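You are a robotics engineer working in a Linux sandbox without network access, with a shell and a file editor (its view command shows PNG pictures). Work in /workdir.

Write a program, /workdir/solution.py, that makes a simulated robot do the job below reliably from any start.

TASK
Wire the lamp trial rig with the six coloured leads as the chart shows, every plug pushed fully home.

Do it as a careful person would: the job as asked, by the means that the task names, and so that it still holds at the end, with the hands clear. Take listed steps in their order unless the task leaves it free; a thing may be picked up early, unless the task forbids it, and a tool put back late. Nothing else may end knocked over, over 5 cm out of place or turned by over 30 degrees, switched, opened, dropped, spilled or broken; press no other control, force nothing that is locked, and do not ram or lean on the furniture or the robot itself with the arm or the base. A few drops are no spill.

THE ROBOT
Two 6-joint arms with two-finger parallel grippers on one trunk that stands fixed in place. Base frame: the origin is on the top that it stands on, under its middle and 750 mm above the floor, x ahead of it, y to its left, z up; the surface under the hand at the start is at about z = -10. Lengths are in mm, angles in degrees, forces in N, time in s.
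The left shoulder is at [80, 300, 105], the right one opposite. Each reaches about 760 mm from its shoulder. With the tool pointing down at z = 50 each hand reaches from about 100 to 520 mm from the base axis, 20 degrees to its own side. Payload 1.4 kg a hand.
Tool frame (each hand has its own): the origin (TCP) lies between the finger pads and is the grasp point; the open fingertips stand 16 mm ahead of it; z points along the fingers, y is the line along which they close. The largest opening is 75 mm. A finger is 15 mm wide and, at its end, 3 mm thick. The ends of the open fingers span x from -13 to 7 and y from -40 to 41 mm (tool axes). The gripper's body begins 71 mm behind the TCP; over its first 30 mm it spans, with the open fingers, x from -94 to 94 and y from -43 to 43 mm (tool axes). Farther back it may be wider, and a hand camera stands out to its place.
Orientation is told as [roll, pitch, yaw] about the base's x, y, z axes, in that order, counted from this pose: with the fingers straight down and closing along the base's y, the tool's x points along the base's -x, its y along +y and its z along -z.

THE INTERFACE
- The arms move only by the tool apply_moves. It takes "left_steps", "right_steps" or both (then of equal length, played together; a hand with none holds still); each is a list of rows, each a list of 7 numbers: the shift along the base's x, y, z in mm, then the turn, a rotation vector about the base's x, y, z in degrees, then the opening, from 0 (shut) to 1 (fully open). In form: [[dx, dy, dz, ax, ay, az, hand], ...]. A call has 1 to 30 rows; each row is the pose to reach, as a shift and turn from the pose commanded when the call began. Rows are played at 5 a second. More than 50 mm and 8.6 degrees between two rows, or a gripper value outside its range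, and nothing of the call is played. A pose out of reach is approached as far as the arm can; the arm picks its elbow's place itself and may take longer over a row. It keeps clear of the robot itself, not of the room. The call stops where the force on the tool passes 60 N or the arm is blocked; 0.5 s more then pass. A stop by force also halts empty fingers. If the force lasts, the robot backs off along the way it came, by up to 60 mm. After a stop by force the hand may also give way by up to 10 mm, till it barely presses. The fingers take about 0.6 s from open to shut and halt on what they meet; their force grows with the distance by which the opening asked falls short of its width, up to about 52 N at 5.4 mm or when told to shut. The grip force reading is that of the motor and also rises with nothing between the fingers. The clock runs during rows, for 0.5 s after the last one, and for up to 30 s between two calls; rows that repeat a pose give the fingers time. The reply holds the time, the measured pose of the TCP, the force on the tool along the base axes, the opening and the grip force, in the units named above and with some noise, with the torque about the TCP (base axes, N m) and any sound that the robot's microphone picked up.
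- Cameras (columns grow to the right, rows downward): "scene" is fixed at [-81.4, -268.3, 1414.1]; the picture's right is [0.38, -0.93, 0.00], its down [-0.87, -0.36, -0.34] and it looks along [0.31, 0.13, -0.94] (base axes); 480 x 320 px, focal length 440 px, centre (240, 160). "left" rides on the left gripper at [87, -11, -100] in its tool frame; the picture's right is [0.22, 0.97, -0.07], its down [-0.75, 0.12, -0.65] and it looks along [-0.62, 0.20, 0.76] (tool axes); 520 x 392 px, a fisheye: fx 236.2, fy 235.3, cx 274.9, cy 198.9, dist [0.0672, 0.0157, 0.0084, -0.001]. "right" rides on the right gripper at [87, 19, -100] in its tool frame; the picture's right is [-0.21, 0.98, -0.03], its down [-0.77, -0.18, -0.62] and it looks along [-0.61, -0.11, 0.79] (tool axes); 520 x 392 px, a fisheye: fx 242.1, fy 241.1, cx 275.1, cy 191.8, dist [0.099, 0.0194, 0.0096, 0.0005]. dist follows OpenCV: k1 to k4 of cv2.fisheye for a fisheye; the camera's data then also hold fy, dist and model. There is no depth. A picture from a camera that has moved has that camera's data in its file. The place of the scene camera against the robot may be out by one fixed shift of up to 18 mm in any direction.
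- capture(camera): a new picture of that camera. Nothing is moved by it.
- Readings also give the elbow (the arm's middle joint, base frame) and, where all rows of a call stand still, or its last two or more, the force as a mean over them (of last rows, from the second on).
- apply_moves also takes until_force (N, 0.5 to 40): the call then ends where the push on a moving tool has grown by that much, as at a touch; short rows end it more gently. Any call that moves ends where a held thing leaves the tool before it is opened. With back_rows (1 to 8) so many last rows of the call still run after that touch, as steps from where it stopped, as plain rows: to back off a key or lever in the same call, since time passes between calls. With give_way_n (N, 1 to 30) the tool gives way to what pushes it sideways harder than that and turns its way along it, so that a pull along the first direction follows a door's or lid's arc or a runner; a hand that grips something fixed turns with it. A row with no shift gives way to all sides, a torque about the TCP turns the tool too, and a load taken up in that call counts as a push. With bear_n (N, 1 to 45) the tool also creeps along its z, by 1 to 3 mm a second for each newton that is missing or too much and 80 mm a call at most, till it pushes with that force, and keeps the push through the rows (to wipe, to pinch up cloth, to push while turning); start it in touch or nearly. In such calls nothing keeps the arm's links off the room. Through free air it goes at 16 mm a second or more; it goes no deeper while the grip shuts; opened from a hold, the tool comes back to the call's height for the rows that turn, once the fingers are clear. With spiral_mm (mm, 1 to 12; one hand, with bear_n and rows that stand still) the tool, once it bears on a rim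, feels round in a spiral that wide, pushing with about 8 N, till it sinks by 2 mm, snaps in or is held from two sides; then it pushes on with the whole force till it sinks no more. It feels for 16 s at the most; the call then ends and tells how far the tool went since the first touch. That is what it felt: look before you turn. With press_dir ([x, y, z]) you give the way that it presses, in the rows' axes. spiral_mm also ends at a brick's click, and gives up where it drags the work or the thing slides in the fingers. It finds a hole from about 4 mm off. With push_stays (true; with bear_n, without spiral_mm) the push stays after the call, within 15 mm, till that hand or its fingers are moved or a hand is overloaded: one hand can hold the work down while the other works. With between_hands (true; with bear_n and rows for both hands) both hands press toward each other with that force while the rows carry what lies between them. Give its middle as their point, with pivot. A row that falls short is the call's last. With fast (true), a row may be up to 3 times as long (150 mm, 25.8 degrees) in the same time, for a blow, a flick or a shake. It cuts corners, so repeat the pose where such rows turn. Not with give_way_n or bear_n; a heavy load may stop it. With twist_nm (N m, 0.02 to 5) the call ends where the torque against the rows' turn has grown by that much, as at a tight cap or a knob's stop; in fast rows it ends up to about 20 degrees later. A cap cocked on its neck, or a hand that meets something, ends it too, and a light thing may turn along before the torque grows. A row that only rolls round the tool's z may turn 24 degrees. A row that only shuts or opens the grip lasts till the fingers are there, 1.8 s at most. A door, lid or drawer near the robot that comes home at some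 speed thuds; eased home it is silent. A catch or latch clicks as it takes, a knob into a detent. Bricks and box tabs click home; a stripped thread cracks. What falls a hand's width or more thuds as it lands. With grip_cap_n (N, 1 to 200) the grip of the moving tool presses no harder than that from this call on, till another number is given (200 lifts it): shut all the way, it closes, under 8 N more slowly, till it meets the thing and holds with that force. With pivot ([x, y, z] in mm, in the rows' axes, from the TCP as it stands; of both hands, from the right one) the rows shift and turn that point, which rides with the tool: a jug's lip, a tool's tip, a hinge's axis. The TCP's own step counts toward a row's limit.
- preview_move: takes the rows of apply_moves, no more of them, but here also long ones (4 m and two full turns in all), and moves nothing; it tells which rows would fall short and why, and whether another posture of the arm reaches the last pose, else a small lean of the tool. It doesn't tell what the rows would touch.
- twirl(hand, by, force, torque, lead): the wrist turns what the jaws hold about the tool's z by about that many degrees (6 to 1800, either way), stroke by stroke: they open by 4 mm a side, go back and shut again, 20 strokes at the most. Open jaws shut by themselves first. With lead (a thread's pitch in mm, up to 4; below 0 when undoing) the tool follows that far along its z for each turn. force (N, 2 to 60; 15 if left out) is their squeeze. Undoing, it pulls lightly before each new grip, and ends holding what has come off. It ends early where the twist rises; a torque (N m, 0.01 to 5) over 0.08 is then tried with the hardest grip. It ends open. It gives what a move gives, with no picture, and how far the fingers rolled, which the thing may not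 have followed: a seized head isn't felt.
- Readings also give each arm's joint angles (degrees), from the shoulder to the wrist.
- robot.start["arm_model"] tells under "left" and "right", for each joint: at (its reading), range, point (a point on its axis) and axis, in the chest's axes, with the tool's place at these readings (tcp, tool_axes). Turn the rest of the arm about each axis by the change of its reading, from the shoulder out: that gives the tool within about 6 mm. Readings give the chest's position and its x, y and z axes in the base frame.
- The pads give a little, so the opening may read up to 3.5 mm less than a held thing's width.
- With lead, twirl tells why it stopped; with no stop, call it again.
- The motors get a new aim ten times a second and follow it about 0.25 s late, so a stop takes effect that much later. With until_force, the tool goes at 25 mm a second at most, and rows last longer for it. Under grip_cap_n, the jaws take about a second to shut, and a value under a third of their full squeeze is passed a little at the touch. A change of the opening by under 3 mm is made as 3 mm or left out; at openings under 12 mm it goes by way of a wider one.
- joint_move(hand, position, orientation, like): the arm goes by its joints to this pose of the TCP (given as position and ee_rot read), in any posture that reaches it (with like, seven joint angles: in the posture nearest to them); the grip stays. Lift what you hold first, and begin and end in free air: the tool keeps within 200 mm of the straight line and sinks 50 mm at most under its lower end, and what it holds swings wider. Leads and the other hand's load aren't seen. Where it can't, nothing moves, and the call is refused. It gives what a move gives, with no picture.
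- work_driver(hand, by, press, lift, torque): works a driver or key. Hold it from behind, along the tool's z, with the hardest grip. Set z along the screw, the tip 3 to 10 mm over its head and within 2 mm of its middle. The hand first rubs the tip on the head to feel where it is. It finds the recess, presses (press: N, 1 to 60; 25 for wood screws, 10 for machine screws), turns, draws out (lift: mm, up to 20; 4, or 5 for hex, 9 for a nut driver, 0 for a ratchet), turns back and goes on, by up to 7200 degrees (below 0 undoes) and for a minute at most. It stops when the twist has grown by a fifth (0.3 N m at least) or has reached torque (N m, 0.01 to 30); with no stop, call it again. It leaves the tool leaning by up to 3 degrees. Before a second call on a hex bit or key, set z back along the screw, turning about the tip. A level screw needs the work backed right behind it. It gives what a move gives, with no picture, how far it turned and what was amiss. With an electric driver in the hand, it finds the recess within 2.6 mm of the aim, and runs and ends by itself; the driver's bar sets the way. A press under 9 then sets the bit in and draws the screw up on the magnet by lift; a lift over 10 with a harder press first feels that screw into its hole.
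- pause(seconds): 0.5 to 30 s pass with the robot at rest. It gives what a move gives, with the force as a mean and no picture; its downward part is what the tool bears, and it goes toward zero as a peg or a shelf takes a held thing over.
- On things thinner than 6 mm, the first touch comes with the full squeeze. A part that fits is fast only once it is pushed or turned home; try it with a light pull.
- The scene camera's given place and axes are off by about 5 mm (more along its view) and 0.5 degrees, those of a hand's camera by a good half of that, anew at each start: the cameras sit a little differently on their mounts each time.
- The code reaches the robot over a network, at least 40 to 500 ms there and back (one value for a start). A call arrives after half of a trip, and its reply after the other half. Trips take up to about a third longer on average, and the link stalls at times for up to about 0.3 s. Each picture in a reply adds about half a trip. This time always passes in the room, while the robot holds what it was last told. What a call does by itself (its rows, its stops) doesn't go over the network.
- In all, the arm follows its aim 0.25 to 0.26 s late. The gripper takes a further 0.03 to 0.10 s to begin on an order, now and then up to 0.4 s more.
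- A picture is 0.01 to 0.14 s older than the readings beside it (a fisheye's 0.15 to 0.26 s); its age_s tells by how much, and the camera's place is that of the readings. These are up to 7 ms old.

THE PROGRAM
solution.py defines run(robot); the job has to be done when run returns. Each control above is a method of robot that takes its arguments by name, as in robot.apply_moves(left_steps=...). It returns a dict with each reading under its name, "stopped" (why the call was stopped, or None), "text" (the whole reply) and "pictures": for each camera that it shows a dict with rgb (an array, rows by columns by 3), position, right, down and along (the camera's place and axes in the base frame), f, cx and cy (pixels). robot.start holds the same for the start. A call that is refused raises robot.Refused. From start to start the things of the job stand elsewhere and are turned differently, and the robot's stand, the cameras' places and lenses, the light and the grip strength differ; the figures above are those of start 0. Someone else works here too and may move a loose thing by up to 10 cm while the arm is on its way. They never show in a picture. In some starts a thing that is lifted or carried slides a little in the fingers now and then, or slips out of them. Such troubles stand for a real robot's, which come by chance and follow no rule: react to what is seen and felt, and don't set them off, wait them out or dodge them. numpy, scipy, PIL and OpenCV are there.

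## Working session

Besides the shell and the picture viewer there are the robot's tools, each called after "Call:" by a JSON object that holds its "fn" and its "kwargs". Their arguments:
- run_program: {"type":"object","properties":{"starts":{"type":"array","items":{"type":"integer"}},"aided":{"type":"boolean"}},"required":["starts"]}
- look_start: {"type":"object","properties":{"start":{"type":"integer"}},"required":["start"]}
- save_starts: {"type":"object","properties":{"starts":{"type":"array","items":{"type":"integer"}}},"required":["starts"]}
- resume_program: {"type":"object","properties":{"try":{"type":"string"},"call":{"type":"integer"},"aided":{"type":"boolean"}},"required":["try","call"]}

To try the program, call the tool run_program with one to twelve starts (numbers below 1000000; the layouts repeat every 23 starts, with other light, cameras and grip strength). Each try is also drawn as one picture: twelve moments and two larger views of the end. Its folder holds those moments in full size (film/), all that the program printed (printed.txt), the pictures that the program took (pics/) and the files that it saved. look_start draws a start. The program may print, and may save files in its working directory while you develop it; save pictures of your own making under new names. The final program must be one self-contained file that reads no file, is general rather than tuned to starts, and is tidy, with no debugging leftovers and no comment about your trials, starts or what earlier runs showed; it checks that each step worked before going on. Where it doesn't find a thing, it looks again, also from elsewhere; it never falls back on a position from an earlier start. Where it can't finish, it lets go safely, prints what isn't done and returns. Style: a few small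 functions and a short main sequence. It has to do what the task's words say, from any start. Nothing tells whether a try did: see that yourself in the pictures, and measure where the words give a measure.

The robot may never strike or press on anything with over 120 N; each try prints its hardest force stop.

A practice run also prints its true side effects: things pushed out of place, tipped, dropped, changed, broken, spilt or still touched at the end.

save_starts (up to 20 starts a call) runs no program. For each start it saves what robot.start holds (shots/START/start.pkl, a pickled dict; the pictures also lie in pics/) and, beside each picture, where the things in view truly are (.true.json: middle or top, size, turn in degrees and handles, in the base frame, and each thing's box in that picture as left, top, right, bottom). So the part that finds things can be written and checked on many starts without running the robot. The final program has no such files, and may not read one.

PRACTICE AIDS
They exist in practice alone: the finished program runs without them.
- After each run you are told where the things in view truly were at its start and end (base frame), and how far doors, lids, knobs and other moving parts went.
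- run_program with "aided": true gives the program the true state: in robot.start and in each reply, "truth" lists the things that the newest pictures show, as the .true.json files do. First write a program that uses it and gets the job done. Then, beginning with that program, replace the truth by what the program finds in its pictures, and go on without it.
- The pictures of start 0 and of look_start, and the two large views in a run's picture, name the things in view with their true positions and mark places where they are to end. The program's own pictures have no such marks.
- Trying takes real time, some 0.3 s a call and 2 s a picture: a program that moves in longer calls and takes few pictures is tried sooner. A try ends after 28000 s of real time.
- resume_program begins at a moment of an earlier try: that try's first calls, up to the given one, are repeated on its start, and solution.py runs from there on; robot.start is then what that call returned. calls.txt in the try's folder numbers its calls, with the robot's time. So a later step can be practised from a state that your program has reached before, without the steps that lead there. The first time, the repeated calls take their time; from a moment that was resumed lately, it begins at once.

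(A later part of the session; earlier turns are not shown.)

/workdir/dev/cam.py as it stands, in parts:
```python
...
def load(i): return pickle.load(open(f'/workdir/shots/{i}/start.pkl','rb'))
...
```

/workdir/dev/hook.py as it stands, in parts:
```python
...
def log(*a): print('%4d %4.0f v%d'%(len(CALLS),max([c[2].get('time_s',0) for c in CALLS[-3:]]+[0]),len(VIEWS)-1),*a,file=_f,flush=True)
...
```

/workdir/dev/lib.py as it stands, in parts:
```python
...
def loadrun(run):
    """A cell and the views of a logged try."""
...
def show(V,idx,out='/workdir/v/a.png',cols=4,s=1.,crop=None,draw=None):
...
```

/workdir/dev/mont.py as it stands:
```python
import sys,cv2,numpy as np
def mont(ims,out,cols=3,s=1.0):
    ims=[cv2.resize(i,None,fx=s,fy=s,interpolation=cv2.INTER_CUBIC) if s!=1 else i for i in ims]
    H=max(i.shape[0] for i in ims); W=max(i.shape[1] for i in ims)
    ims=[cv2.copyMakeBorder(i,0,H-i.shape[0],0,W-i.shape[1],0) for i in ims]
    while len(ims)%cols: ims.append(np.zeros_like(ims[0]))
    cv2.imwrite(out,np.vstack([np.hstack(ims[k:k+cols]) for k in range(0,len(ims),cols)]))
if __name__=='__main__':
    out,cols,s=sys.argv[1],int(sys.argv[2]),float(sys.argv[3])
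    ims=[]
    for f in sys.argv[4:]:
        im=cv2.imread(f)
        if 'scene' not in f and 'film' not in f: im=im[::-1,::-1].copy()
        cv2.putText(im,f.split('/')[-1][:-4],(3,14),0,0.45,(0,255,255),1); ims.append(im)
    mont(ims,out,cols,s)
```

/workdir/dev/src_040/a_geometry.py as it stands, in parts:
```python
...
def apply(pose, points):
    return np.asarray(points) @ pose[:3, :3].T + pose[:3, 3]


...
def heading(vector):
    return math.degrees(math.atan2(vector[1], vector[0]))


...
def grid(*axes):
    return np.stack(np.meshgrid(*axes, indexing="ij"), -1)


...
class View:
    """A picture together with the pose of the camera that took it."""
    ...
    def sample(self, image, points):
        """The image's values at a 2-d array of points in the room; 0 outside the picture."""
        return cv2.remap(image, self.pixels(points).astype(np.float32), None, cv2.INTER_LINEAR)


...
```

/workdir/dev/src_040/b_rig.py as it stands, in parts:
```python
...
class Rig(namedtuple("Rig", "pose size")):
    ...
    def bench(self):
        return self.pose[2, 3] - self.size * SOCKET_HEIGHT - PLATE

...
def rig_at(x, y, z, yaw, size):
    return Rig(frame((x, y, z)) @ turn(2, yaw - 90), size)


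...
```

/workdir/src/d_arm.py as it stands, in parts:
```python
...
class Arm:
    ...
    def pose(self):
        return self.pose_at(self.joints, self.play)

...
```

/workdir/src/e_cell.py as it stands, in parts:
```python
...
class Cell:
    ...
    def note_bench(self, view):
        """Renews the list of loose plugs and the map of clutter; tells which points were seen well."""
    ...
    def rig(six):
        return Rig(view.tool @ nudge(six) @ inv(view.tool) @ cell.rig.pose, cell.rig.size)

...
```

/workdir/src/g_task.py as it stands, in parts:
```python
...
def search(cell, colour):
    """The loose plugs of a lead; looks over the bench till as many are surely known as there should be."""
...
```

```bash
cd /workdir && cat src/d_arm.py; sed -n 1,75p src/b_rig.py
```

```text
# ---------------------------------------------------------------- moving an arm

LOWEST, HIGHEST = np.array([[-143, -80, 22, -85, -85, -115], [143, 110, 168, 85, 85, 115]])
STIFFNESS = np.radians([80, 80, 80, 10, 10, 10]) * 1000  # N mm per degree
SWEEP = np.array([6, 6, 5, 4, 3, 1.5])  # how far each joint moves the hand, in mm per degree
HAND_WEIGHT_AT = (-30, 0, -105)
FULL_OPENING = 75
OPEN = 27  # opening of the fingers around a plug
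# Spread of: joint zeros, camera mount, foot pose, sag per metre of lever, play.
ERROR_SPREAD = np.array([[2, 2, 2, 2, 2, 2], [3, 3, 3, .3, .3, .3], [3, 3, 3, 1, 1, .1],
                         [.1, 1, 1, 5, 5, 5], [.2, .05, .05, .1, .1, .1]])


class Trouble(Exception):
    """A step did not work out."""


def loads(joints):
    """The lever of the hand's weight on each joint, in metres."""
    return levers(joints, HAND_WEIGHT_AT)[:, 2] / 1000


def friction(joints):
    """How far each joint comes to rest short of its aim."""
    return (.25, .1, .4, .7, .7, .55) + abs(loads(joints)) * (0, 2.4, 1.4, 0, 0, 0)


def rows_needed(path, shift, angle):
    """For each step of a path of joint angles, if the tool goes by this shift or angle in a row."""
    tools = np.array([links(joints)[-1] for joints in path])
    steps = inv(tools[:-1]) @ tools[1:]
    turns = np.degrees(Rotation.from_matrix(steps[:, :3, :3]).magnitude())
    bends = abs(np.diff(path, axis=0)).max(1)
    return np.max([length(steps[:, :3, 3]) / shift, turns / angle, bends / (1.5 * angle)], 0)


def parking_posture(rig, foot):
    """A posture that is swung as far aside as the rig and its bench allow."""
    for yaw, *bends in [(80, 10, 88, 77)] + [(yaw, -25, 125, 65) for yaw in (60, 40, 20)]:
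        sweep = [np.array([share * yaw * np.sign(foot[1]), *bends, 0, 0]) for share in np.linspace(.5, 1, 6)]
        balls = np.vstack([arm_balls(frame(foot), joints) for joints in sweep])
        if min(box_distance(rig.boxes(), balls[:, :3]) - balls[:, 3]) > 45:
            break
    return sweep[-1]


class Arm:
    """Joint angles are those of the motors; poses are where the tool truly is."""

    def __init__(self, robot, name):
        self.robot, self.name, self.reply = robot, name, robot.start
        self.errors = np.zeros_like(ERROR_SPREAD)
        self.mount = inv(self.read_pose()) @ View(robot.start["pictures"][name]).pose
        self.joints = self.aim = joints_for(frame(-FEET[name]) @ self.read_pose())
        self.play = np.zeros(6)
        self.opening = OPEN
        self.aim_is_known = False
        self.heard = ""
        self.tip = None  # pose of the held plug's tip in the tool's axes
        self.taken_at = None  # pose of the tool when it took what it holds
        self.parked = self.joints
        self.barred = []  # postures at which the arm was held up

    def call(self, control, **arguments):
        try:
            return getattr(self.robot, control)(**arguments)
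        except self.robot.Refused as refusal:
            raise Trouble(f"{control} was refused: {refusal}") from refusal

    def reading(self, key):
        return np.array(self.reply[f"{self.name}_{key}"])

    def read_pose(self):
        return nudge([*self.reading("position"), *self.reading("ee_rot")]) @ turn(1, 180)

    def note(self, read_pose):
        joints = joints_for(frame(-FEET[self.name]) @ read_pose)
        self.play = np.clip(self.play + (joints - self.joints) / .15, -1, 1)
        self.joints = joints

    def foot(self):
        return frame(FEET[self.name]) @ nudge(self.errors[2])

    def bias(self, joints):
        return self.errors[0] + self.errors[3] * loads(joints)

    def pose_at(self, joints, play=0):
        return self.foot() @ links(joints + self.bias(joints) + self.errors[4] * play)[-1]

    def pose(self):
        return self.pose_at(self.joints, self.play)

    def balls(self, joints):
        balls = arm_balls(self.foot(), joints + self.errors[0])
        if self.tip is None:
            return balls
        return np.vstack([balls, [*(self.pose_at(joints) @ self.tip)[:3, 3], RADIUS]])

    def solve(self, pose, margin=0):
        """The joint angles for a pose, or None if it is out of reach."""
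        joints = joints_for(inv(self.foot()) @ pose)
        joints = joints - self.bias(joints)
        return joints if np.all((LOWEST + margin < joints) & (joints < HIGHEST - margin)) else None

    def reach(self, pose):
        joints = self.solve(pose, margin=-4)
        if joints is None:
            raise Trouble(f"the {self.name} arm can't reach")
        return joints

    def place_view(self, view):
        view.tool = self.pose_at(view.joints, view.play)
        view.pose = view.tool @ self.mount @ nudge(self.errors[1])
        return view

    def look(self):
        view = View(self.call("capture", camera=self.name)["pictures"][self.name])
        self.note(view.pose @ inv(self.mount))
        view.arm, view.joints, view.play, view.opening = self, self.joints, self.play, self.reading("width")
        return self.place_view(view)

    def rows(self, aims):
        start, tools = links(self.aim)[-1], np.array([links(aim)[-1] for aim in aims])
        turns = Rotation.from_matrix(tools[:, :3, :3] @ start[:3, :3].T).as_rotvec(degrees=True)
        for before, after in zip(turns, turns[1:]):
            if length(after - before) > 180:  # past half a turn
                after -= 360 * unit(after)
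        openings = np.full(len(aims), self.opening / FULL_OPENING)
        return {f"{self.name}_steps": np.c_[tools[:, :3, 3] - start[:3, 3], turns, openings].tolist()}

    def refused_rows(self, aims):
        """The rows for these aims that the robot, which keeps clear of itself, would not play; and why."""
        text = self.call("preview_move", **self.rows(aims))["text"]
        return [int(row) for row in re.findall(r"\d+", text.split("(")[0])], text

    def may_follow(self, path):
        aims, parts = self.aims_for(path), len(path) // 30 + 1
        return not any(self.refused_rows(aims[part::parts])[0] for part in range(parts))

    def play_aims(self, aims, pace=1):
        """Gives the motors these joint angles as their aims, one for each row; long steps take more rows."""
        corners = np.array([self.aim, *np.clip(aims, LOWEST - 2.5, HIGHEST + 2.5)])
        aims = np.vstack([np.linspace(start, end, int(rows / pace) + 2)[1:] for start, end, rows
                          in zip(corners, corners[1:], rows_needed(corners, 45, 8))])
        for part in np.split(aims, range(30, len(aims), 30)):
            self.reply = self.call("apply_moves", **self.rows(part), fast=pace > 1)
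            self.note(self.read_pose())
            self.aim = part[-1]
            self.heard += str(self.reply.get("heard", ""))
            if self.reply["stopped"] or "out of reach" in self.reply["text"]:
                self.aim, self.aim_is_known = self.joints, False
                if "row 1: joint" in self.reply["text"]:  # pushed past its end, from where no row is played
                    self.renew_aim()
                raise Trouble(f"the {self.name} arm stopped: {self.reply['stopped'] or 'out of reach'}")

    def aims_for(self, path):
        """For a list of joint angles, aims that lie beyond each by what the friction takes."""
        aims, last, ways = [], self.joints, np.clip((self.aim - self.joints) / friction(self.joints), -1, 1)
        for joints in path:
            moving = abs(joints - last) > .1
            ways, last = np.where(moving, np.sign(joints - last), ways), np.where(moving, joints, last)
            aims.append(np.clip(joints + ways * (friction(joints) - self.errors[4]), LOWEST - 2.5, HIGHEST + 2.5))
        return aims

    def follow(self, path, rest=3):
        aims = self.aims_for(path)
        self.play_aims(aims + aims[-1:] * rest)

    def go_warily(self, path, rest):
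        """Follows a path; where something holds the arm up, it backs off and bars that place."""
        way_back = np.array([*path[::-1], self.joints])
        try:
            self.follow(path, rest)
        except Trouble:
            if re.search("blocked|force", self.reply["stopped"] or ""):
                here = length(way_back - self.joints).argmin()
                self.barred.append((way_back[max(here - 1, 0)] + self.joints) / 2)
                self.follow(way_back[min(here + 1, len(path)):][:2])
            raise

    def arc(self, goal, bulge, step):
        """A path to these joint angles whose middle lies by bulge beside the straight way, or None."""
        between = (self.joints + goal) / 2
        ends = self.pose()[:3, 3], self.pose_at(goal)[:3, 3]
        via = sum(ends) / 2 + bulge
        middle = self.solve(frame(via, self.pose_at(between)[:3, :3]), margin=-3)
        if middle is None:
            return None
        shares = np.linspace(0, 1, 21)[:, None]
        path = self.joints + shares * (goal - self.joints) + 4 * shares * (1 - shares) * (middle - between)
        path = np.clip(path, LOWEST - 2.5, HIGHEST + 2.5)
        rows = np.r_[0, np.cumsum(rows_needed(path, step, 6))]
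        return interp1d(rows, path, axis=0)(np.linspace(0, rows[-1], int(rows[-1]) + 2)[1:])

    def slide(self, pose, step=15, rest=3):
        """A short straight move."""
        goal = self.reach(pose)
        path = self.arc(goal, 0, step)
        self.follow(np.linspace(self.joints, goal, 12) if path is None else path, rest)

    def run_up(self, pose, way):
        """Backs off, then comes along this way to a pose with every joint on the move, so that none sticks."""
        goal = self.reach(pose)
        stroke = goal - self.reach(frame(-way) @ pose)
        stroke = np.sign(stroke) * np.maximum(abs(stroke), .8)
        back = np.clip(1 + (self.pose() - pose)[:3, 3] @ way / (way @ way), 0, .7)
        self.follow([self.joints - back * stroke] * 2 + [goal - stroke, *np.linspace(goal - stroke, goal, 7)], rest=2)

    def push(self, rest, force):
        """Pushes for a moment with the held plug's tip, then aims at rest again."""
        self.play_aims([rest + levers(self.joints, self.tip[:3, 3]) @ force / STIFFNESS] * 3 + [rest] * 3, pace=2)

    def grip(self, opening):
        self.opening = opening
        self.play_aims([self.aim] * 3)

    def is_off_aim(self):
        """Whether the arm, at rest in free air, is farther from its supposed aim than friction explains."""
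        return np.any(abs(self.aim - self.joints) > 2.5 * friction(self.joints))

    def renew_aim(self):
        """Rows count from the last aim; a move by joints to about where the arm stands makes that known."""
        joints = np.clip(self.joints, LOWEST, HIGHEST)
        tool = frame(FEET[self.name]) @ links(joints)[-1] @ turn(1, 180)
        angles = Rotation.from_matrix(tool[:3, :3]).as_euler("xyz", degrees=True)
        self.reply = self.call("joint_move", hand=self.name, position=tool[:3, 3].tolist(), orientation=angles.tolist())
        self.aim, self.aim_is_known = joints, True
        self.note(self.read_pose())


# ---------------------------------------------------------------- the rig

# The rig's axes: to the right along its front, into the sockets, up; from the middle of the sockets' row.
MODULES = {  # middle, width, depth, top, colour
    "SUPPLY": (-374.6, 85, 85, 77, (55, 95, 150)), "SURGE": (-264.7, 85, 60, 45, (180, 165, 45)),
    "DUSK": (-166.5, 63, 60, 45, (115, 120, 130)), "DRIVER": (-1.4, 214, 70, 45, (185, 185, 190)),
    "WARM": (190.8, 67, 85, 45, (185, 185, 185)), "COOL": (282.8, 67, 85, 45, (185, 185, 185)),
    "AMBER": (374.8, 67, 85, 45, (185, 185, 185))}
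SOCKETS = {"SUPPLY OUT": 0, "SURGE IN": -20, "SURGE OUT": 20, "DUSK OUT": 0,  # left to right; from the module's middle
           "DRIVER IN": -84, "DRIVER DIM": -44, "DRIVER 1": 2, "DRIVER 2": 42, "DRIVER 3": 82,
           "WARM IN": 0, "COOL IN": 0, "AMBER IN": 0}
WORD_SIZES = {"OUT": (30.5, 10.5), "IN": (15.5, 13), "DIM": (29.5, 12.5), "1": (5.5, 13.5),
              "2": (9, 12), "3": (8.5, 11.5), "SUPPLY": (53, 10), "SURGE": (53, 10.5),
              "DUSK": (49.5, 12.5), "DRIVER": (53, 10), "WARM": (53, 12.5), "COOL": (52.5, 13),
              "AMBER": (53, 10.5)}
SOCKET_HEIGHT, PLATE, HALF_BENCH = 35, 6.5, 690
BOARD = frame(111 * Y) @ turn(0, -19)  # that bears the chart
CHART_ROWS = np.linspace(285, 80, 6)  # up the board
FINE = 0.5  # mm per pixel of a flattened view of the rig's front


def lettering(text, size, font=cv2.FONT_HERSHEY_SIMPLEX):
    canvas = np.zeros((120, 100 * len(text)), np.uint8)
    cv2.putText(canvas, text, (15, 90), font, 3, 255, 12)
    x, y, w, h = cv2.boundingRect(canvas)
    return cv2.resize(canvas[y:y + h, x:x + w] if w else canvas, size, interpolation=cv2.INTER_AREA) / 255


def as_seen(look):
    return cv2.GaussianBlur(np.pad(look, 5).astype(np.float32), (0, 0), 1.8)


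def word_image(word):
    return lettering(word, [round(side / FINE) for side in WORD_SIZES[word]])


def front_marks():
    """Of each hole and word on the rig's front: its module's middle, its place from there, its look."""
    steps = np.arange(-4.5, 4.6, FINE)
    hole = -1. * (length(grid(steps, steps)) < 3.3)
    marks = [(module, (0, 0, 34.5), word_image(module)) for module in MODULES]
    for name, across in SOCKETS.items():
        module, word = name.split()
        marks += [(module, (across - 1.3 * (word == "1"), 0, 16.1), word_image(word))]
    marks = [(module, place, look if module == "SUPPLY" else -look) for module, place, look in marks]
    marks += [(name.split()[0], (across, 0, 0), hole) for name, across in SOCKETS.items()]
    return [(MODULES[module][0] * X, np.array(place), as_seen(look)) for module, place, look in marks]


MARKS = front_marks()


class Rig(namedtuple("Rig", "pose size")):
    """size: how large the modules are against their listed measures."""

    def points(self, middles, places):
        return apply(self.pose, middles + self.size * np.asarray(places))

    def socket(self, name):
        """The mouth of a socket, with the axes of a plug that points into it."""
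        return self.pose @ frame((MODULES[name.split()[0]][0] + self.size * SOCKETS[name]) * X) @ turn(2, 90)

    def bench(self):
        return self.pose[2, 3] - self.size * SOCKET_HEIGHT - PLATE

    def boxes(self):
        """The modules, the dusk sensor, the plate under them, the chart behind and the bench's two posts."""
        parts = [(middle, (-width / 2, 0, -50), (width / 2, depth, top))
                 for middle, width, depth, top, _ in MODULES.values()]
        parts += [(MODULES["DUSK"][0], (-18, 10, 0), (18, 50, 67)), (0, (-440, -10, -50), (440, 95, -SOCKET_HEIGHT))]
        boxes = [box(self.pose @ frame(middle * X), *self.size * np.array(corners)) for middle, *corners in parts]
        boxes += [box(self.pose @ BOARD, (-215, -3, -50), (245, 40, 440))]
        return boxes + [box(self.pose @ frame(across * X), (-42, 280, -50), (42, 365, 1000)) for across in (-708, 732)]
```

```bash
cd /workdir && for r in 5022 5057 5061 5080; do echo == $r; python3 dev/sm.py 041_start$r | grep -v "w1[0-9.]*t*p* IN$" | sed 's/read_chart {.*}//' | cut -c1-210; done
```

```text
== 5022
 plain [-0.5 0.3 1.2] [12 13 14] plain [1.2 1.4 1.6] [14 15 0] 
190 v40 bro. move(289,278|90) 0.90 l(t0) (341,243|51) h42:.98 w11.9 lay
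291 v51 pur. move(211,-183|-85) 0.96 l(t20) (304,-126|6) h53:.99 w11.9 lay
426 v70 red (320,-693|-43) 0.98 r(t36) COOL IN !red plug is not where it was seen
438 v71 red... (327,-695|-90) 0.98 r(t36) COOL IN h74:.95 w11.9ttppp|ttppp IN
480 v78 red.x5 drag(248,-342|150) r(t-0)F (281,-488|150) lay
515 v82 red.. move(215,-413|-116) 0.96 r(t-0)F (265,-418|36) h84:.97 w11.9 lay
550 v84 red. move(220,-382|83) 0.96 r(t0) (278,-550|-106) h86:.99 w11.9 lay
586 v86 red. (274,-563|19) 0.92 r(t36) DRIVER 1 !red plug is not where it was seen
596 v88 red.x28 (274,-562|18) 0.64 r(t36) DRIVER 1 !red plug is not where it was seen
694 v108 red.x29 (273,-562|22) 0.63 r(t40) DRIVER 1 !red plug is not where it was seen
797 v129 red.x28 move(273,-562|20) 0.63 r(t0) (267,-626|-30) !red plug is not where it was seen
908 v149 red.x11^.x17 drag(296,-530|0) r(t20) (341,-569|0) lay
1032 v168 red. (313,-608|-21) 0.91 r(t36) DRIVER 1 h170:.94 w11.9t held(-0.2,-1.4,-6)ttppp IN
1097 v177 bla.x10 (148,-106|-139) 0.85 l(t36) DRIVER IN h188:.89 w11.6tttttppp IN check_sockets end [] real 2293
== 5057
 plain [-0.1 0.1 0.2] [12 14 13] plain [0.3 1.6 1.6] [14 16 17] plain [1.6 1.6 1.6] [16 17 11] 
93 v27 bla~~~ move(91,-85|105) 0.95 l(t-0)F (135,-55|110) h28:.87 w12.2 lay
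176 v34 bla. move(165,-247|-96) 0.89 r(t20)F (297,-245|-37) !black plug is not where it was seen
196 v36 bla.. move(166,-249|-95) 0.91 r(t35)F (264,-223|-16) !black plug is not where it was seen
228 v39 bla.x4 drag(170,-176|90) l(t-20)F (164,-105|90) lay
287 v43 bla.~ move(145,-227|-91) 0.93 r(t35)F (267,-215|-18) !black plug is not where it was seen
307 v45 bla..~ move(147,-230|-90) 0.90 r(t35)F (264,-240|-23) !black plug is not where it was seen
336 v48 bla..~.. drag(144,-160|90) l(t-20)F (167,-88|90) lay
390 v52 bla. move(146,-224|-98) 0.91 r(t35)F (316,-223|-25) !black plug is not where it was seen
411 v54 bla. move(147,-221|-98) 0.92 l(t35) (261,-232|-37) h56:.88 w11.8 lay
440 v56 bla. (260,-225|-63) 0.91 r(t36) DRIVER IN h58:.81 w11.7t held(-0.5,-0.7,-3)ttpppp IN
471 v61 bro move(180,43|94) 1.00 r(t35) (99,-109|131) h62:.99 w11.8 lay
501 v62 bro. (99,-110|131) 0.99 l(t-0)F SUPPLY OUT h64:.96 w12.0t held(-1.2,3.0,0)ttppp IN
566 v72 pur (83,28|155) 1.00 r(t36) DUSK OUT !purple plug is not where it was seen
640 v84 yel move(439,-248|148) 0.98 r(t-0)F (372,-190|89) h85:.96 w12.2 lay
670 v85 yel.. (360,-190|99) 0.98 r(t36) DRIVER 2 h87:.98 w12.0t held(-1.2,-1.6,-4)tttpppp IN
734 v95 whi move(386,-269|146) 0.95 r(t-0)F (315,-172|87) h96:.91 w12.2 lay
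800 v102 whi.. move(365,-260|130) 0.93 r(t20)F (396,-205|70) h105:.92 w12.4 lay
898 v114 red. move(254,-290|147) 0.97 r(t-0)F (324,-225|85) h116:.96 w12.2 lay
928 v116 red. (323,-226|102) 0.99 r(t36) DRIVER 1 h118:.98 w12.0tttppp IN check_sockets end [] real 1843
== 5061
 plain [1.6 1.7 1.8] [ 0 11 5] 
155 v34 yel~~~ move(200,-346|139) 1.00 r(t20)F (147,-549|-5) h35:.98 w12.3 lay
211 v35 yel..~~~ (133,-513|20) 0.96 r(t40,l-40) DRIVER 2 h38:.94 w12.3^x4 <OOR>!right arm stopped: out of reach^^ lay
262 v39 yel..~~~ (127,-507|11) 0.98 r(t36,l40)R12 DRIVER 2 h42:.95 w12.3^^tttttppp IN
331 v45 yel. (261,-550|-88) 0.99 r(t36) WARM IN h47:.93 w12.3ttppp|tttppp|ttppp|ttpp IN
375 v53 whi~~~ (228,-610|-113) 0.95 r(t36) AMBER IN !white plug is not where it was seen
435 v54 whi.~~~.. drag(272,-254|60) r(t20) (153,-96|60) lay
655 v78 pur.. drag(290,-158|150) l(t-35)F (224,-67|150) !lead was not gripped
676 v79 pur.x27 move(263,-113|113) 0.99 l(t-20)F (220,-111|101) h98:.93 w12.3 lay
807 v98 pur.x26 (216,-104|113) 0.97 r(t36) DUSK OUT h116:.95 w12.3tttppp|tttpp IN
930 v120 pur.x25 drag(288,-274|150) r(t-35)F (235,-226|150) !lead was not gripped
1031 v138 pur.x11 drag(260,-254|120) l(t-35)F (230,-173|120) lay
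1256 v173 bla.x24~ drag(118,-88|60) l(t-0)F (149,-23|60) lay
1347 v187 bla.. move(78,-104|-111) 0.84 l(t20) (246,-77|22) h190:.89 w12.3 lay
1386 v190 bla... drag(174,-80|165) l(t-0)F (171,32|165) lay
1421 v193 bla.x22 (240,14|-10) 0.70 r(t36) DRIVER IN !black plug is not where it was seen
1493 v209 bla.x21 (238,14|-3) 0.63 r(t36) DRIVER IN !black plug is not where it was seen
1577 v225 bla.x21 (243,14|-12) 0.77 r(t40) DRIVER IN h242:.70 w12.3 !right arm stopped: row 10 lay
1681 v243 bla.x22 move(242,7|-5) 0.76 l(t20) (240,-66|-13) h261:.82 w12.3 lay
1800 v261 bla.x21~ drag(214,-18|165) l(t-20)F (251,-19|165) lay
1886 v275 bla.x22 drag(218,-10|135) l(t-20)F (249,-44|135) lay
1985 v290 bla.x8 (252,-47|-38) 0.84 r(t36) DRIVER IN h298:.89 w12.3tttppp|ttttppp|ttppp IN
2082 v307 red... drag(110,-448|150) r(t20)F (170,-502|150) lay
2114 v309 red.x22 drag(132,-516|135) r(t-0)F (179,-575|135) lay
2192 v322 red.x22 drag(94,-550|135) r(t-0)F (112,-619|135) lay
2269 v335 red.. move(48,-532|109) 0.93 r(t-0)F (166,-568|5) h337:.94 w12.3 lay
2297 v337 red. move(127,-530|59) 0.99 r(t-0)F (178,-562|7) h339:.94 w12.3 lay
2328 v339 red. move(140,-520|50) 0.98 r(t0) (116,-687|-123) h341:.00 w12.3 lay
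2363 v341 red. (160,-650|-76) 0.89 r(t36) DRIVER 1 h343:.94 w12.3ttppp|ttttppp|ttppp|ttttppp|tttpp IN check_sockets end [] real 4963
== 5080
 plain [1.4 1.6 1.6] [ 6 12 0] 
86 v25 bla.~~~ move(90,-83|104) 0.92 l(t-0)F (151,-82|111) h27:.79 w12.2 lay
176 v33 bla.. move(169,-249|-95) 0.82 l(t35) (256,-221|-29) h36:.85 w12.2 lay
213 v36 bla. (253,-215|-40) 0.81 r(t36) DRIVER IN h38:.78 w12.2t held(-0.8,-2.4,-4)ttppp IN
242 v41 bro move(178,43|100) 0.99 l(t20)F (123,84|143) h42:.97 w12.6 lay
269 v42 bro.. (125,82|141) 0.95 l(t-0)F SUPPLY OUT h45:.96 w12.6t held(-0.5,-3.1,-1)tppp IN
301 v48 bro... (246,-94|-18) 0.92 r(t36) SURGE IN h52:.80 w12.2t !plug doesn't follow hand lay
336 v54 bro... drag(160,-38|135) l(t-0)F (139,62|135) lay
372 v57 bro. move(185,-25|-14) 0.82 l(t20)F (77,132|125) h59:.90 !left arm can't reach
401 v59 bro. move(180,-24|-18) 0.94 r(t0) (151,55|117) h61:.85 w12.6 lay
439 v61 bro. (154,45|79) 0.99 r(t36) SURGE IN h63:.94 w12.2tttpppp|ttttpppp IN
505 v71 pur. move(224,-253|-162) 0.86 r(t20)F (338,-229|-41) h73:.90 w12.6 lay
531 v73 pur. (339,-243|-16) 0.94 r(t36) DRIVER DIM h75:.91 w12.6t held(-1.2,-3.5,-10)tttppp IN
560 v78 yel move(443,-248|148) 0.99 r(t-0)F (354,-168|87) h79:.93 w12.6 lay
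649 v89 whi move(390,-268|146) 0.89 r(t-0)F (263,-222|87) h90:.87 w12.6 lay
678 v90 whi.. (501,-540|-58) 0.88 r(t40,l-40) AMBER IN h93:.90 w12.2tt held(-0.5,-4.2,-5)ttttppp IN
718 v96 whi.x22 move(337,-283|141) 0.76 r(t20)F (382,-217|68) h109:.73 w12.6 lay
857 v118 red. move(284,-203|141) 0.97 r(t-0)F (367,-189|81) h120:.95 w12.6 lay
893 v120 red. (364,-189|94) 0.98 r(t36) DRIVER 1 h122:.95 w12.2tttpppp IN check_sockets end [] real 2083
```

```bash
cd /workdir && cat > /tmp/a.py <<'E'
exec(open('dev/lib.py').read())
W=[]
for r,idx in (('041_start5022',(71,86,87,88,108)),('041_start5057',(35,36,39,45,72)),('041_start5061',(208,209,241,242,243,98))):
    c,V,C=loadrun(r)
    for i in idx:
        c.plugs=[]; c.note_bench(V[i]); W.append(V[i]); print(len(W)-1,r[-4:],i,V[i].why[-1:],[(p.colour,*p.pose[:2,3].round().tolist(),round(heading(p.pose[:3,0])),round(float(p.score),2)) for p in c.plugs])
show(W,range(len(W)),cols=4,s=.9)
E
python3 /tmp/a.py; grep -n -B6 -A3 "row 10" runs/041_start5061/dev.txt | cut -c1-220 | head -30
```

```text
0 5022 71 ['hover'] [('red', 325.0, -697.0, -90, 0.98)]
1 5022 86 ['hover'] [('red', 220.0, -381.0, 82, 0.99), ('red', 233.0, -421.0, -155, 0.59), ('red', 345.0, -379.0, 67, 0.58)]
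2 5022 87 ['look_at'] [('red', 274.0, -563.0, 19, 0.92), ('red', 318.0, -536.0, -8, 0.58)]
3 5022 88 ['hover'] [('red', 278.0, -554.0, -51, 0.73), ('red', 260.0, -537.0, 145, 0.6), ('brown', 300.0, -477.0, 178, 0.59)]
4 5022 108 ['hover'] [('red', 279.0, -553.0, -50, 0.73), ('red', 262.0, -536.0, 146, 0.6)]
5 5057 35 ['look_at'] [('red', 204.0, -263.0, 152, 0.98), ('brown', 315.0, -155.0, 17, 0.95), ('purple', 215.0, -199.0, -100, 0.93), ('black', 165.0, -247.0, -96, 0.89), ('brown', 209.0, -122.0, 109, 0.6)]
6 5057 36 ['hover'] [('red', 202.0, -263.0, 153, 0.99), ('yellow', 440.0, -248.0, 148, 0.85), ('white', 388.0, -270.0, 143, 0.82)]
7 5057 39 ['hover'] [('yellow', 442.0, -248.0, 149, 0.86), ('white', 390.0, -270.0, 143, 0.83)]
8 5057 45 ['hover'] [('brown', 313.0, -154.0, 17, 0.98), ('red', 204.0, -262.0, 151, 0.95), ('yellow', 442.0, -248.0, 148, 0.85), ('white', 391.0, -271.0, 142, 0.8)]
9 5057 72 ['plug_in'] []
10 5061 208 ['look_at'] [('red', 101.0, -613.0, -48, 1.0)]
11 5061 209 ['hover'] [('brown', 241.0, 16.0, -18, 0.58)]
12 5061 241 ['look_at'] []
13 5061 242 ['hover'] [('black', 238.0, 17.0, -6, 0.7)]
14 5061 243 ['plug_in'] [('black', 208.0, 51.0, 97, 0.83), ('black', 226.0, 11.0, -49, 0.69)]
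15 5061 98 ['hover'] [('purple', 264.0, -115.0, 114, 0.93)]
673-1648 2614 v239 look_at [[  11.8 -496.9    5.6]] 
674-1654 2623 v240 look_at [[257.6 314.3   5.6]] 
675-1660 2632 v241 look_at [[ 295.  -564.9    5.6]] 
676-1664    0 v241 plan plug_in black(243,14,6|-12) 0.77 right(t40,l0) DRIVER IN
677-1667 2641 v242 hover  black(238,17,6|-6) 0.70
678-1671 2650 v242 take 12.3 [-20.3   0.   26.9]
679:1674 2656 v243 EXTRA {'stopped in row 10 (right hand)': 'the force on the tool passed its limit at 63 N (the readings are from after the stop); the commanded pose is now the measured one'} stopped in row 10 (right ha
680:1675 2658 v243 TROUBLE the right arm stopped: stopped in row 10 (right hand): the force on the tool passed its limit at 63 N (the readings are from after the stop); the commanded pose is now the measured one
681-1675 2658 v243 let_go  None
682-1681 2668 v243 lay  None
683-1681 2668 v243 let_go  None
```

View /workdir/v/a.png

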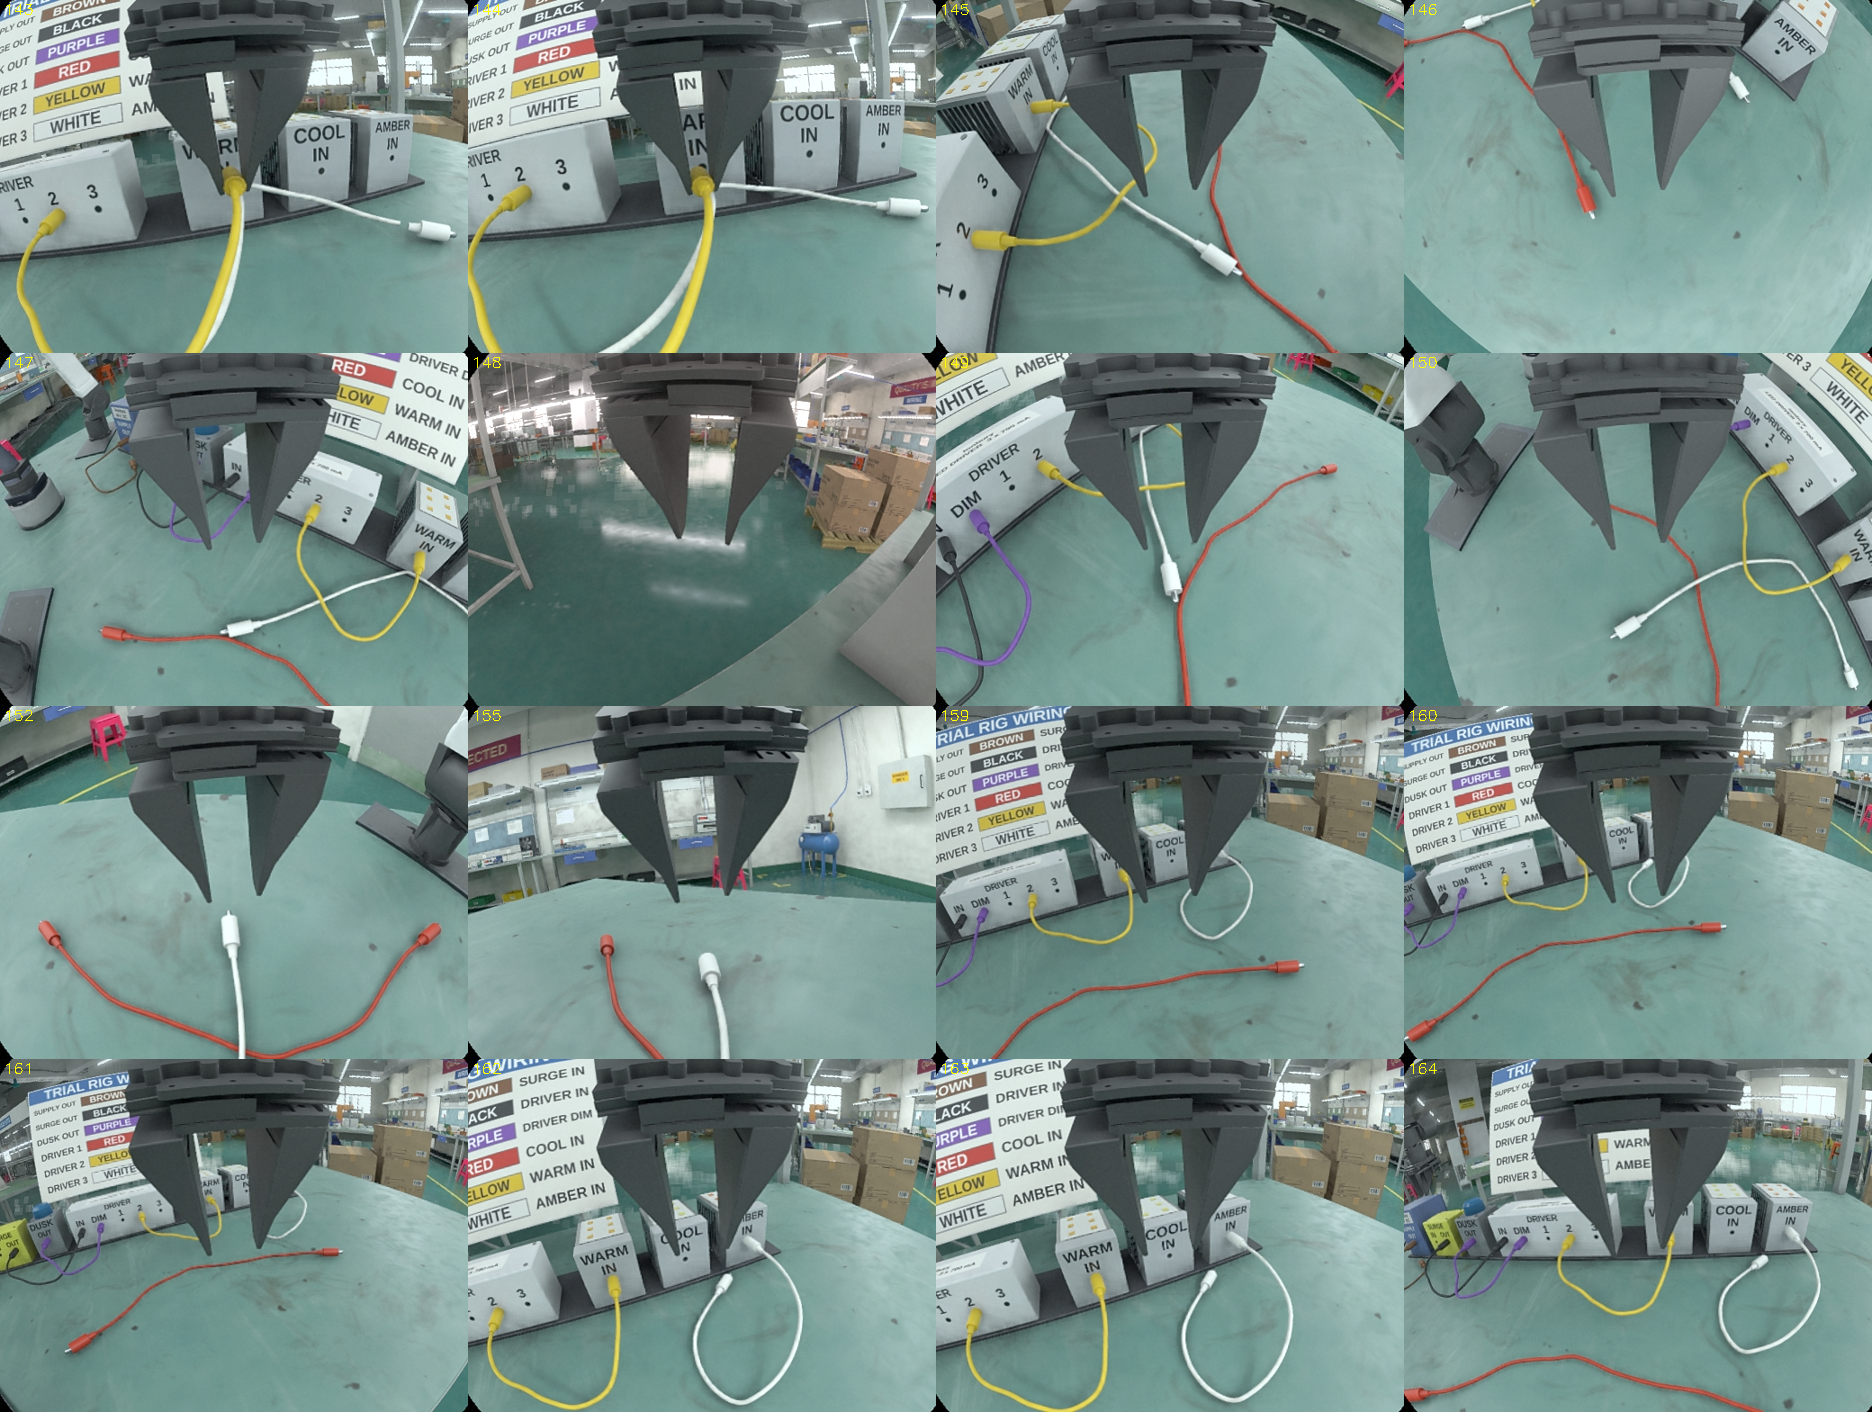

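```bash
cd /workdir && cat > dev/t_pitch.py <<'E'
import re,glob,sys,collections,numpy as np
R=[]
for f in sorted(glob.glob('runs/0[3-9]*/dev.txt')):
    if int(f[5:8])<int(sys.argv[1]): continue
    for blk in open(f).read().split('== step'):
        m=re.search(r'plan plug_in \S+ \S+ (\S+)',blk); h=re.findall(r'held\((\S+),(\S+),(\S+)\)',blk)
        if m and h: R.append((f[5:-8],m[1],*map(float,h[0]),blk.count('push_in False'),'push_in True' in blk))
print(len(R))
for lo,hi in ((-99,-10),(-10,-6),(-6,-3),(-3,3),(3,6),(6,10),(10,99)):
    S=[r for r in R if lo<=r[4]<hi]; print(lo,hi,len(S),'fail',sum(not r[6] for r in S),sorted(collections.Counter(r[5] for r in S if r[6]).items()))
for r in R:
    if not r[6] or r[5]>4: print(r)
E
python3 dev/t_pitch.py 36
```

```text
514
-99 -10 1 fail 0 [(0, 1)]
-10 -6 8 fail 1 [(0, 6), (2, 1)]
-6 -3 7 fail 0 [(0, 7)]
-3 3 489 fail 10 [(0, 427), (1, 32), (2, 11), (3, 6), (4, 2), (6, 1)]
3 6 6 fail 1 [(0, 3), (1, 2)]
6 10 0 fail 0 []
10 99 3 fail 3 []
('038_start2301', 'right(t40,l0)', 0.0, 6.9, -2.0, 9, False)
('038_start2324', 'right(t36,l40)R12', -0.8, 8.7, -2.0, 9, False)
('038_start2324', 'right(t36,l0)', 0.0, -1.3, -0.0, 1, False)
('039_start2308', 'left(t36,l0)', 0.2, -1.5, -0.0, 0, False)
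('039_start2308', 'left(t40,l0)', 0.0, -1.2, -0.0, 0, False)
('039_start2316', 'right(t36,l0)', -0.8, -1.5, 0.0, 1, False)
('040_start5000', 'left(t36,l0)', 0.5, -0.4, 1.0, 0, False)
('040_start5000', 'left(t36,l0)', 0.2, 0.3, 4.0, 0, False)
('040_start5000', 'left(t40,l0)', 0.0, -1.0, 0.0, 0, False)
('040_start5000', 'left(t36,l0)', 0.0, -1.2, -1.0, 0, False)
('040_start5007', 'right(t40,l0)', -0.5, 1.4, 1.0, 6, True)
('040_start5011', 'left(t-0,l0)F', -0.2, 5.8, -0.0, 21, False)
('040_start5011', 'left(t-0,l0)F', -1.5, -2.3, -10.0, 21, False)
('041_start5034', 'right(t36,l0)', -1.2, 4.7, 13.0, 9, False)
('041_start5034', 'right(t36,l0)', -1.0, 3.8, 12.0, 9, False)
('041_start5034', 'right(t40,l0)', -1.2, 4.1, 14.0, 9, False)
```

```bash
cd /workdir && cat > /tmp/a.py <<'E'
exec(open('dev/lib.py').read())
ims=[]
for r in ('040_start5000','040_start5002','040_start5004','040_start5006','040_start5008','040_start5011'):
    D=pickle.load(open(f'/workdir/runs/{r}/log.pkl','rb')); rig=rig_at(*D['numbers']); v=View(D['start']['pictures']['scene'])
    P=grid(np.arange(-900,900,3.),np.arange(-800,600,3.),[rig.bench()-rig.pose[2,3]])[:,:,0]
    im=v.sample(v.rgb,apply(rig.pose,P)).copy()
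    for y in (-600,-500,-400,0,200,400): im[:,int((y+800)/3)]=(255,0,0)
    ims.append(np.ascontiguousarray(im.transpose(1,0,2)[::-1,:,::-1]))
mont(ims,'v/a.png',3)
E
python3 /tmp/a.py
```

```text
(no output)
```

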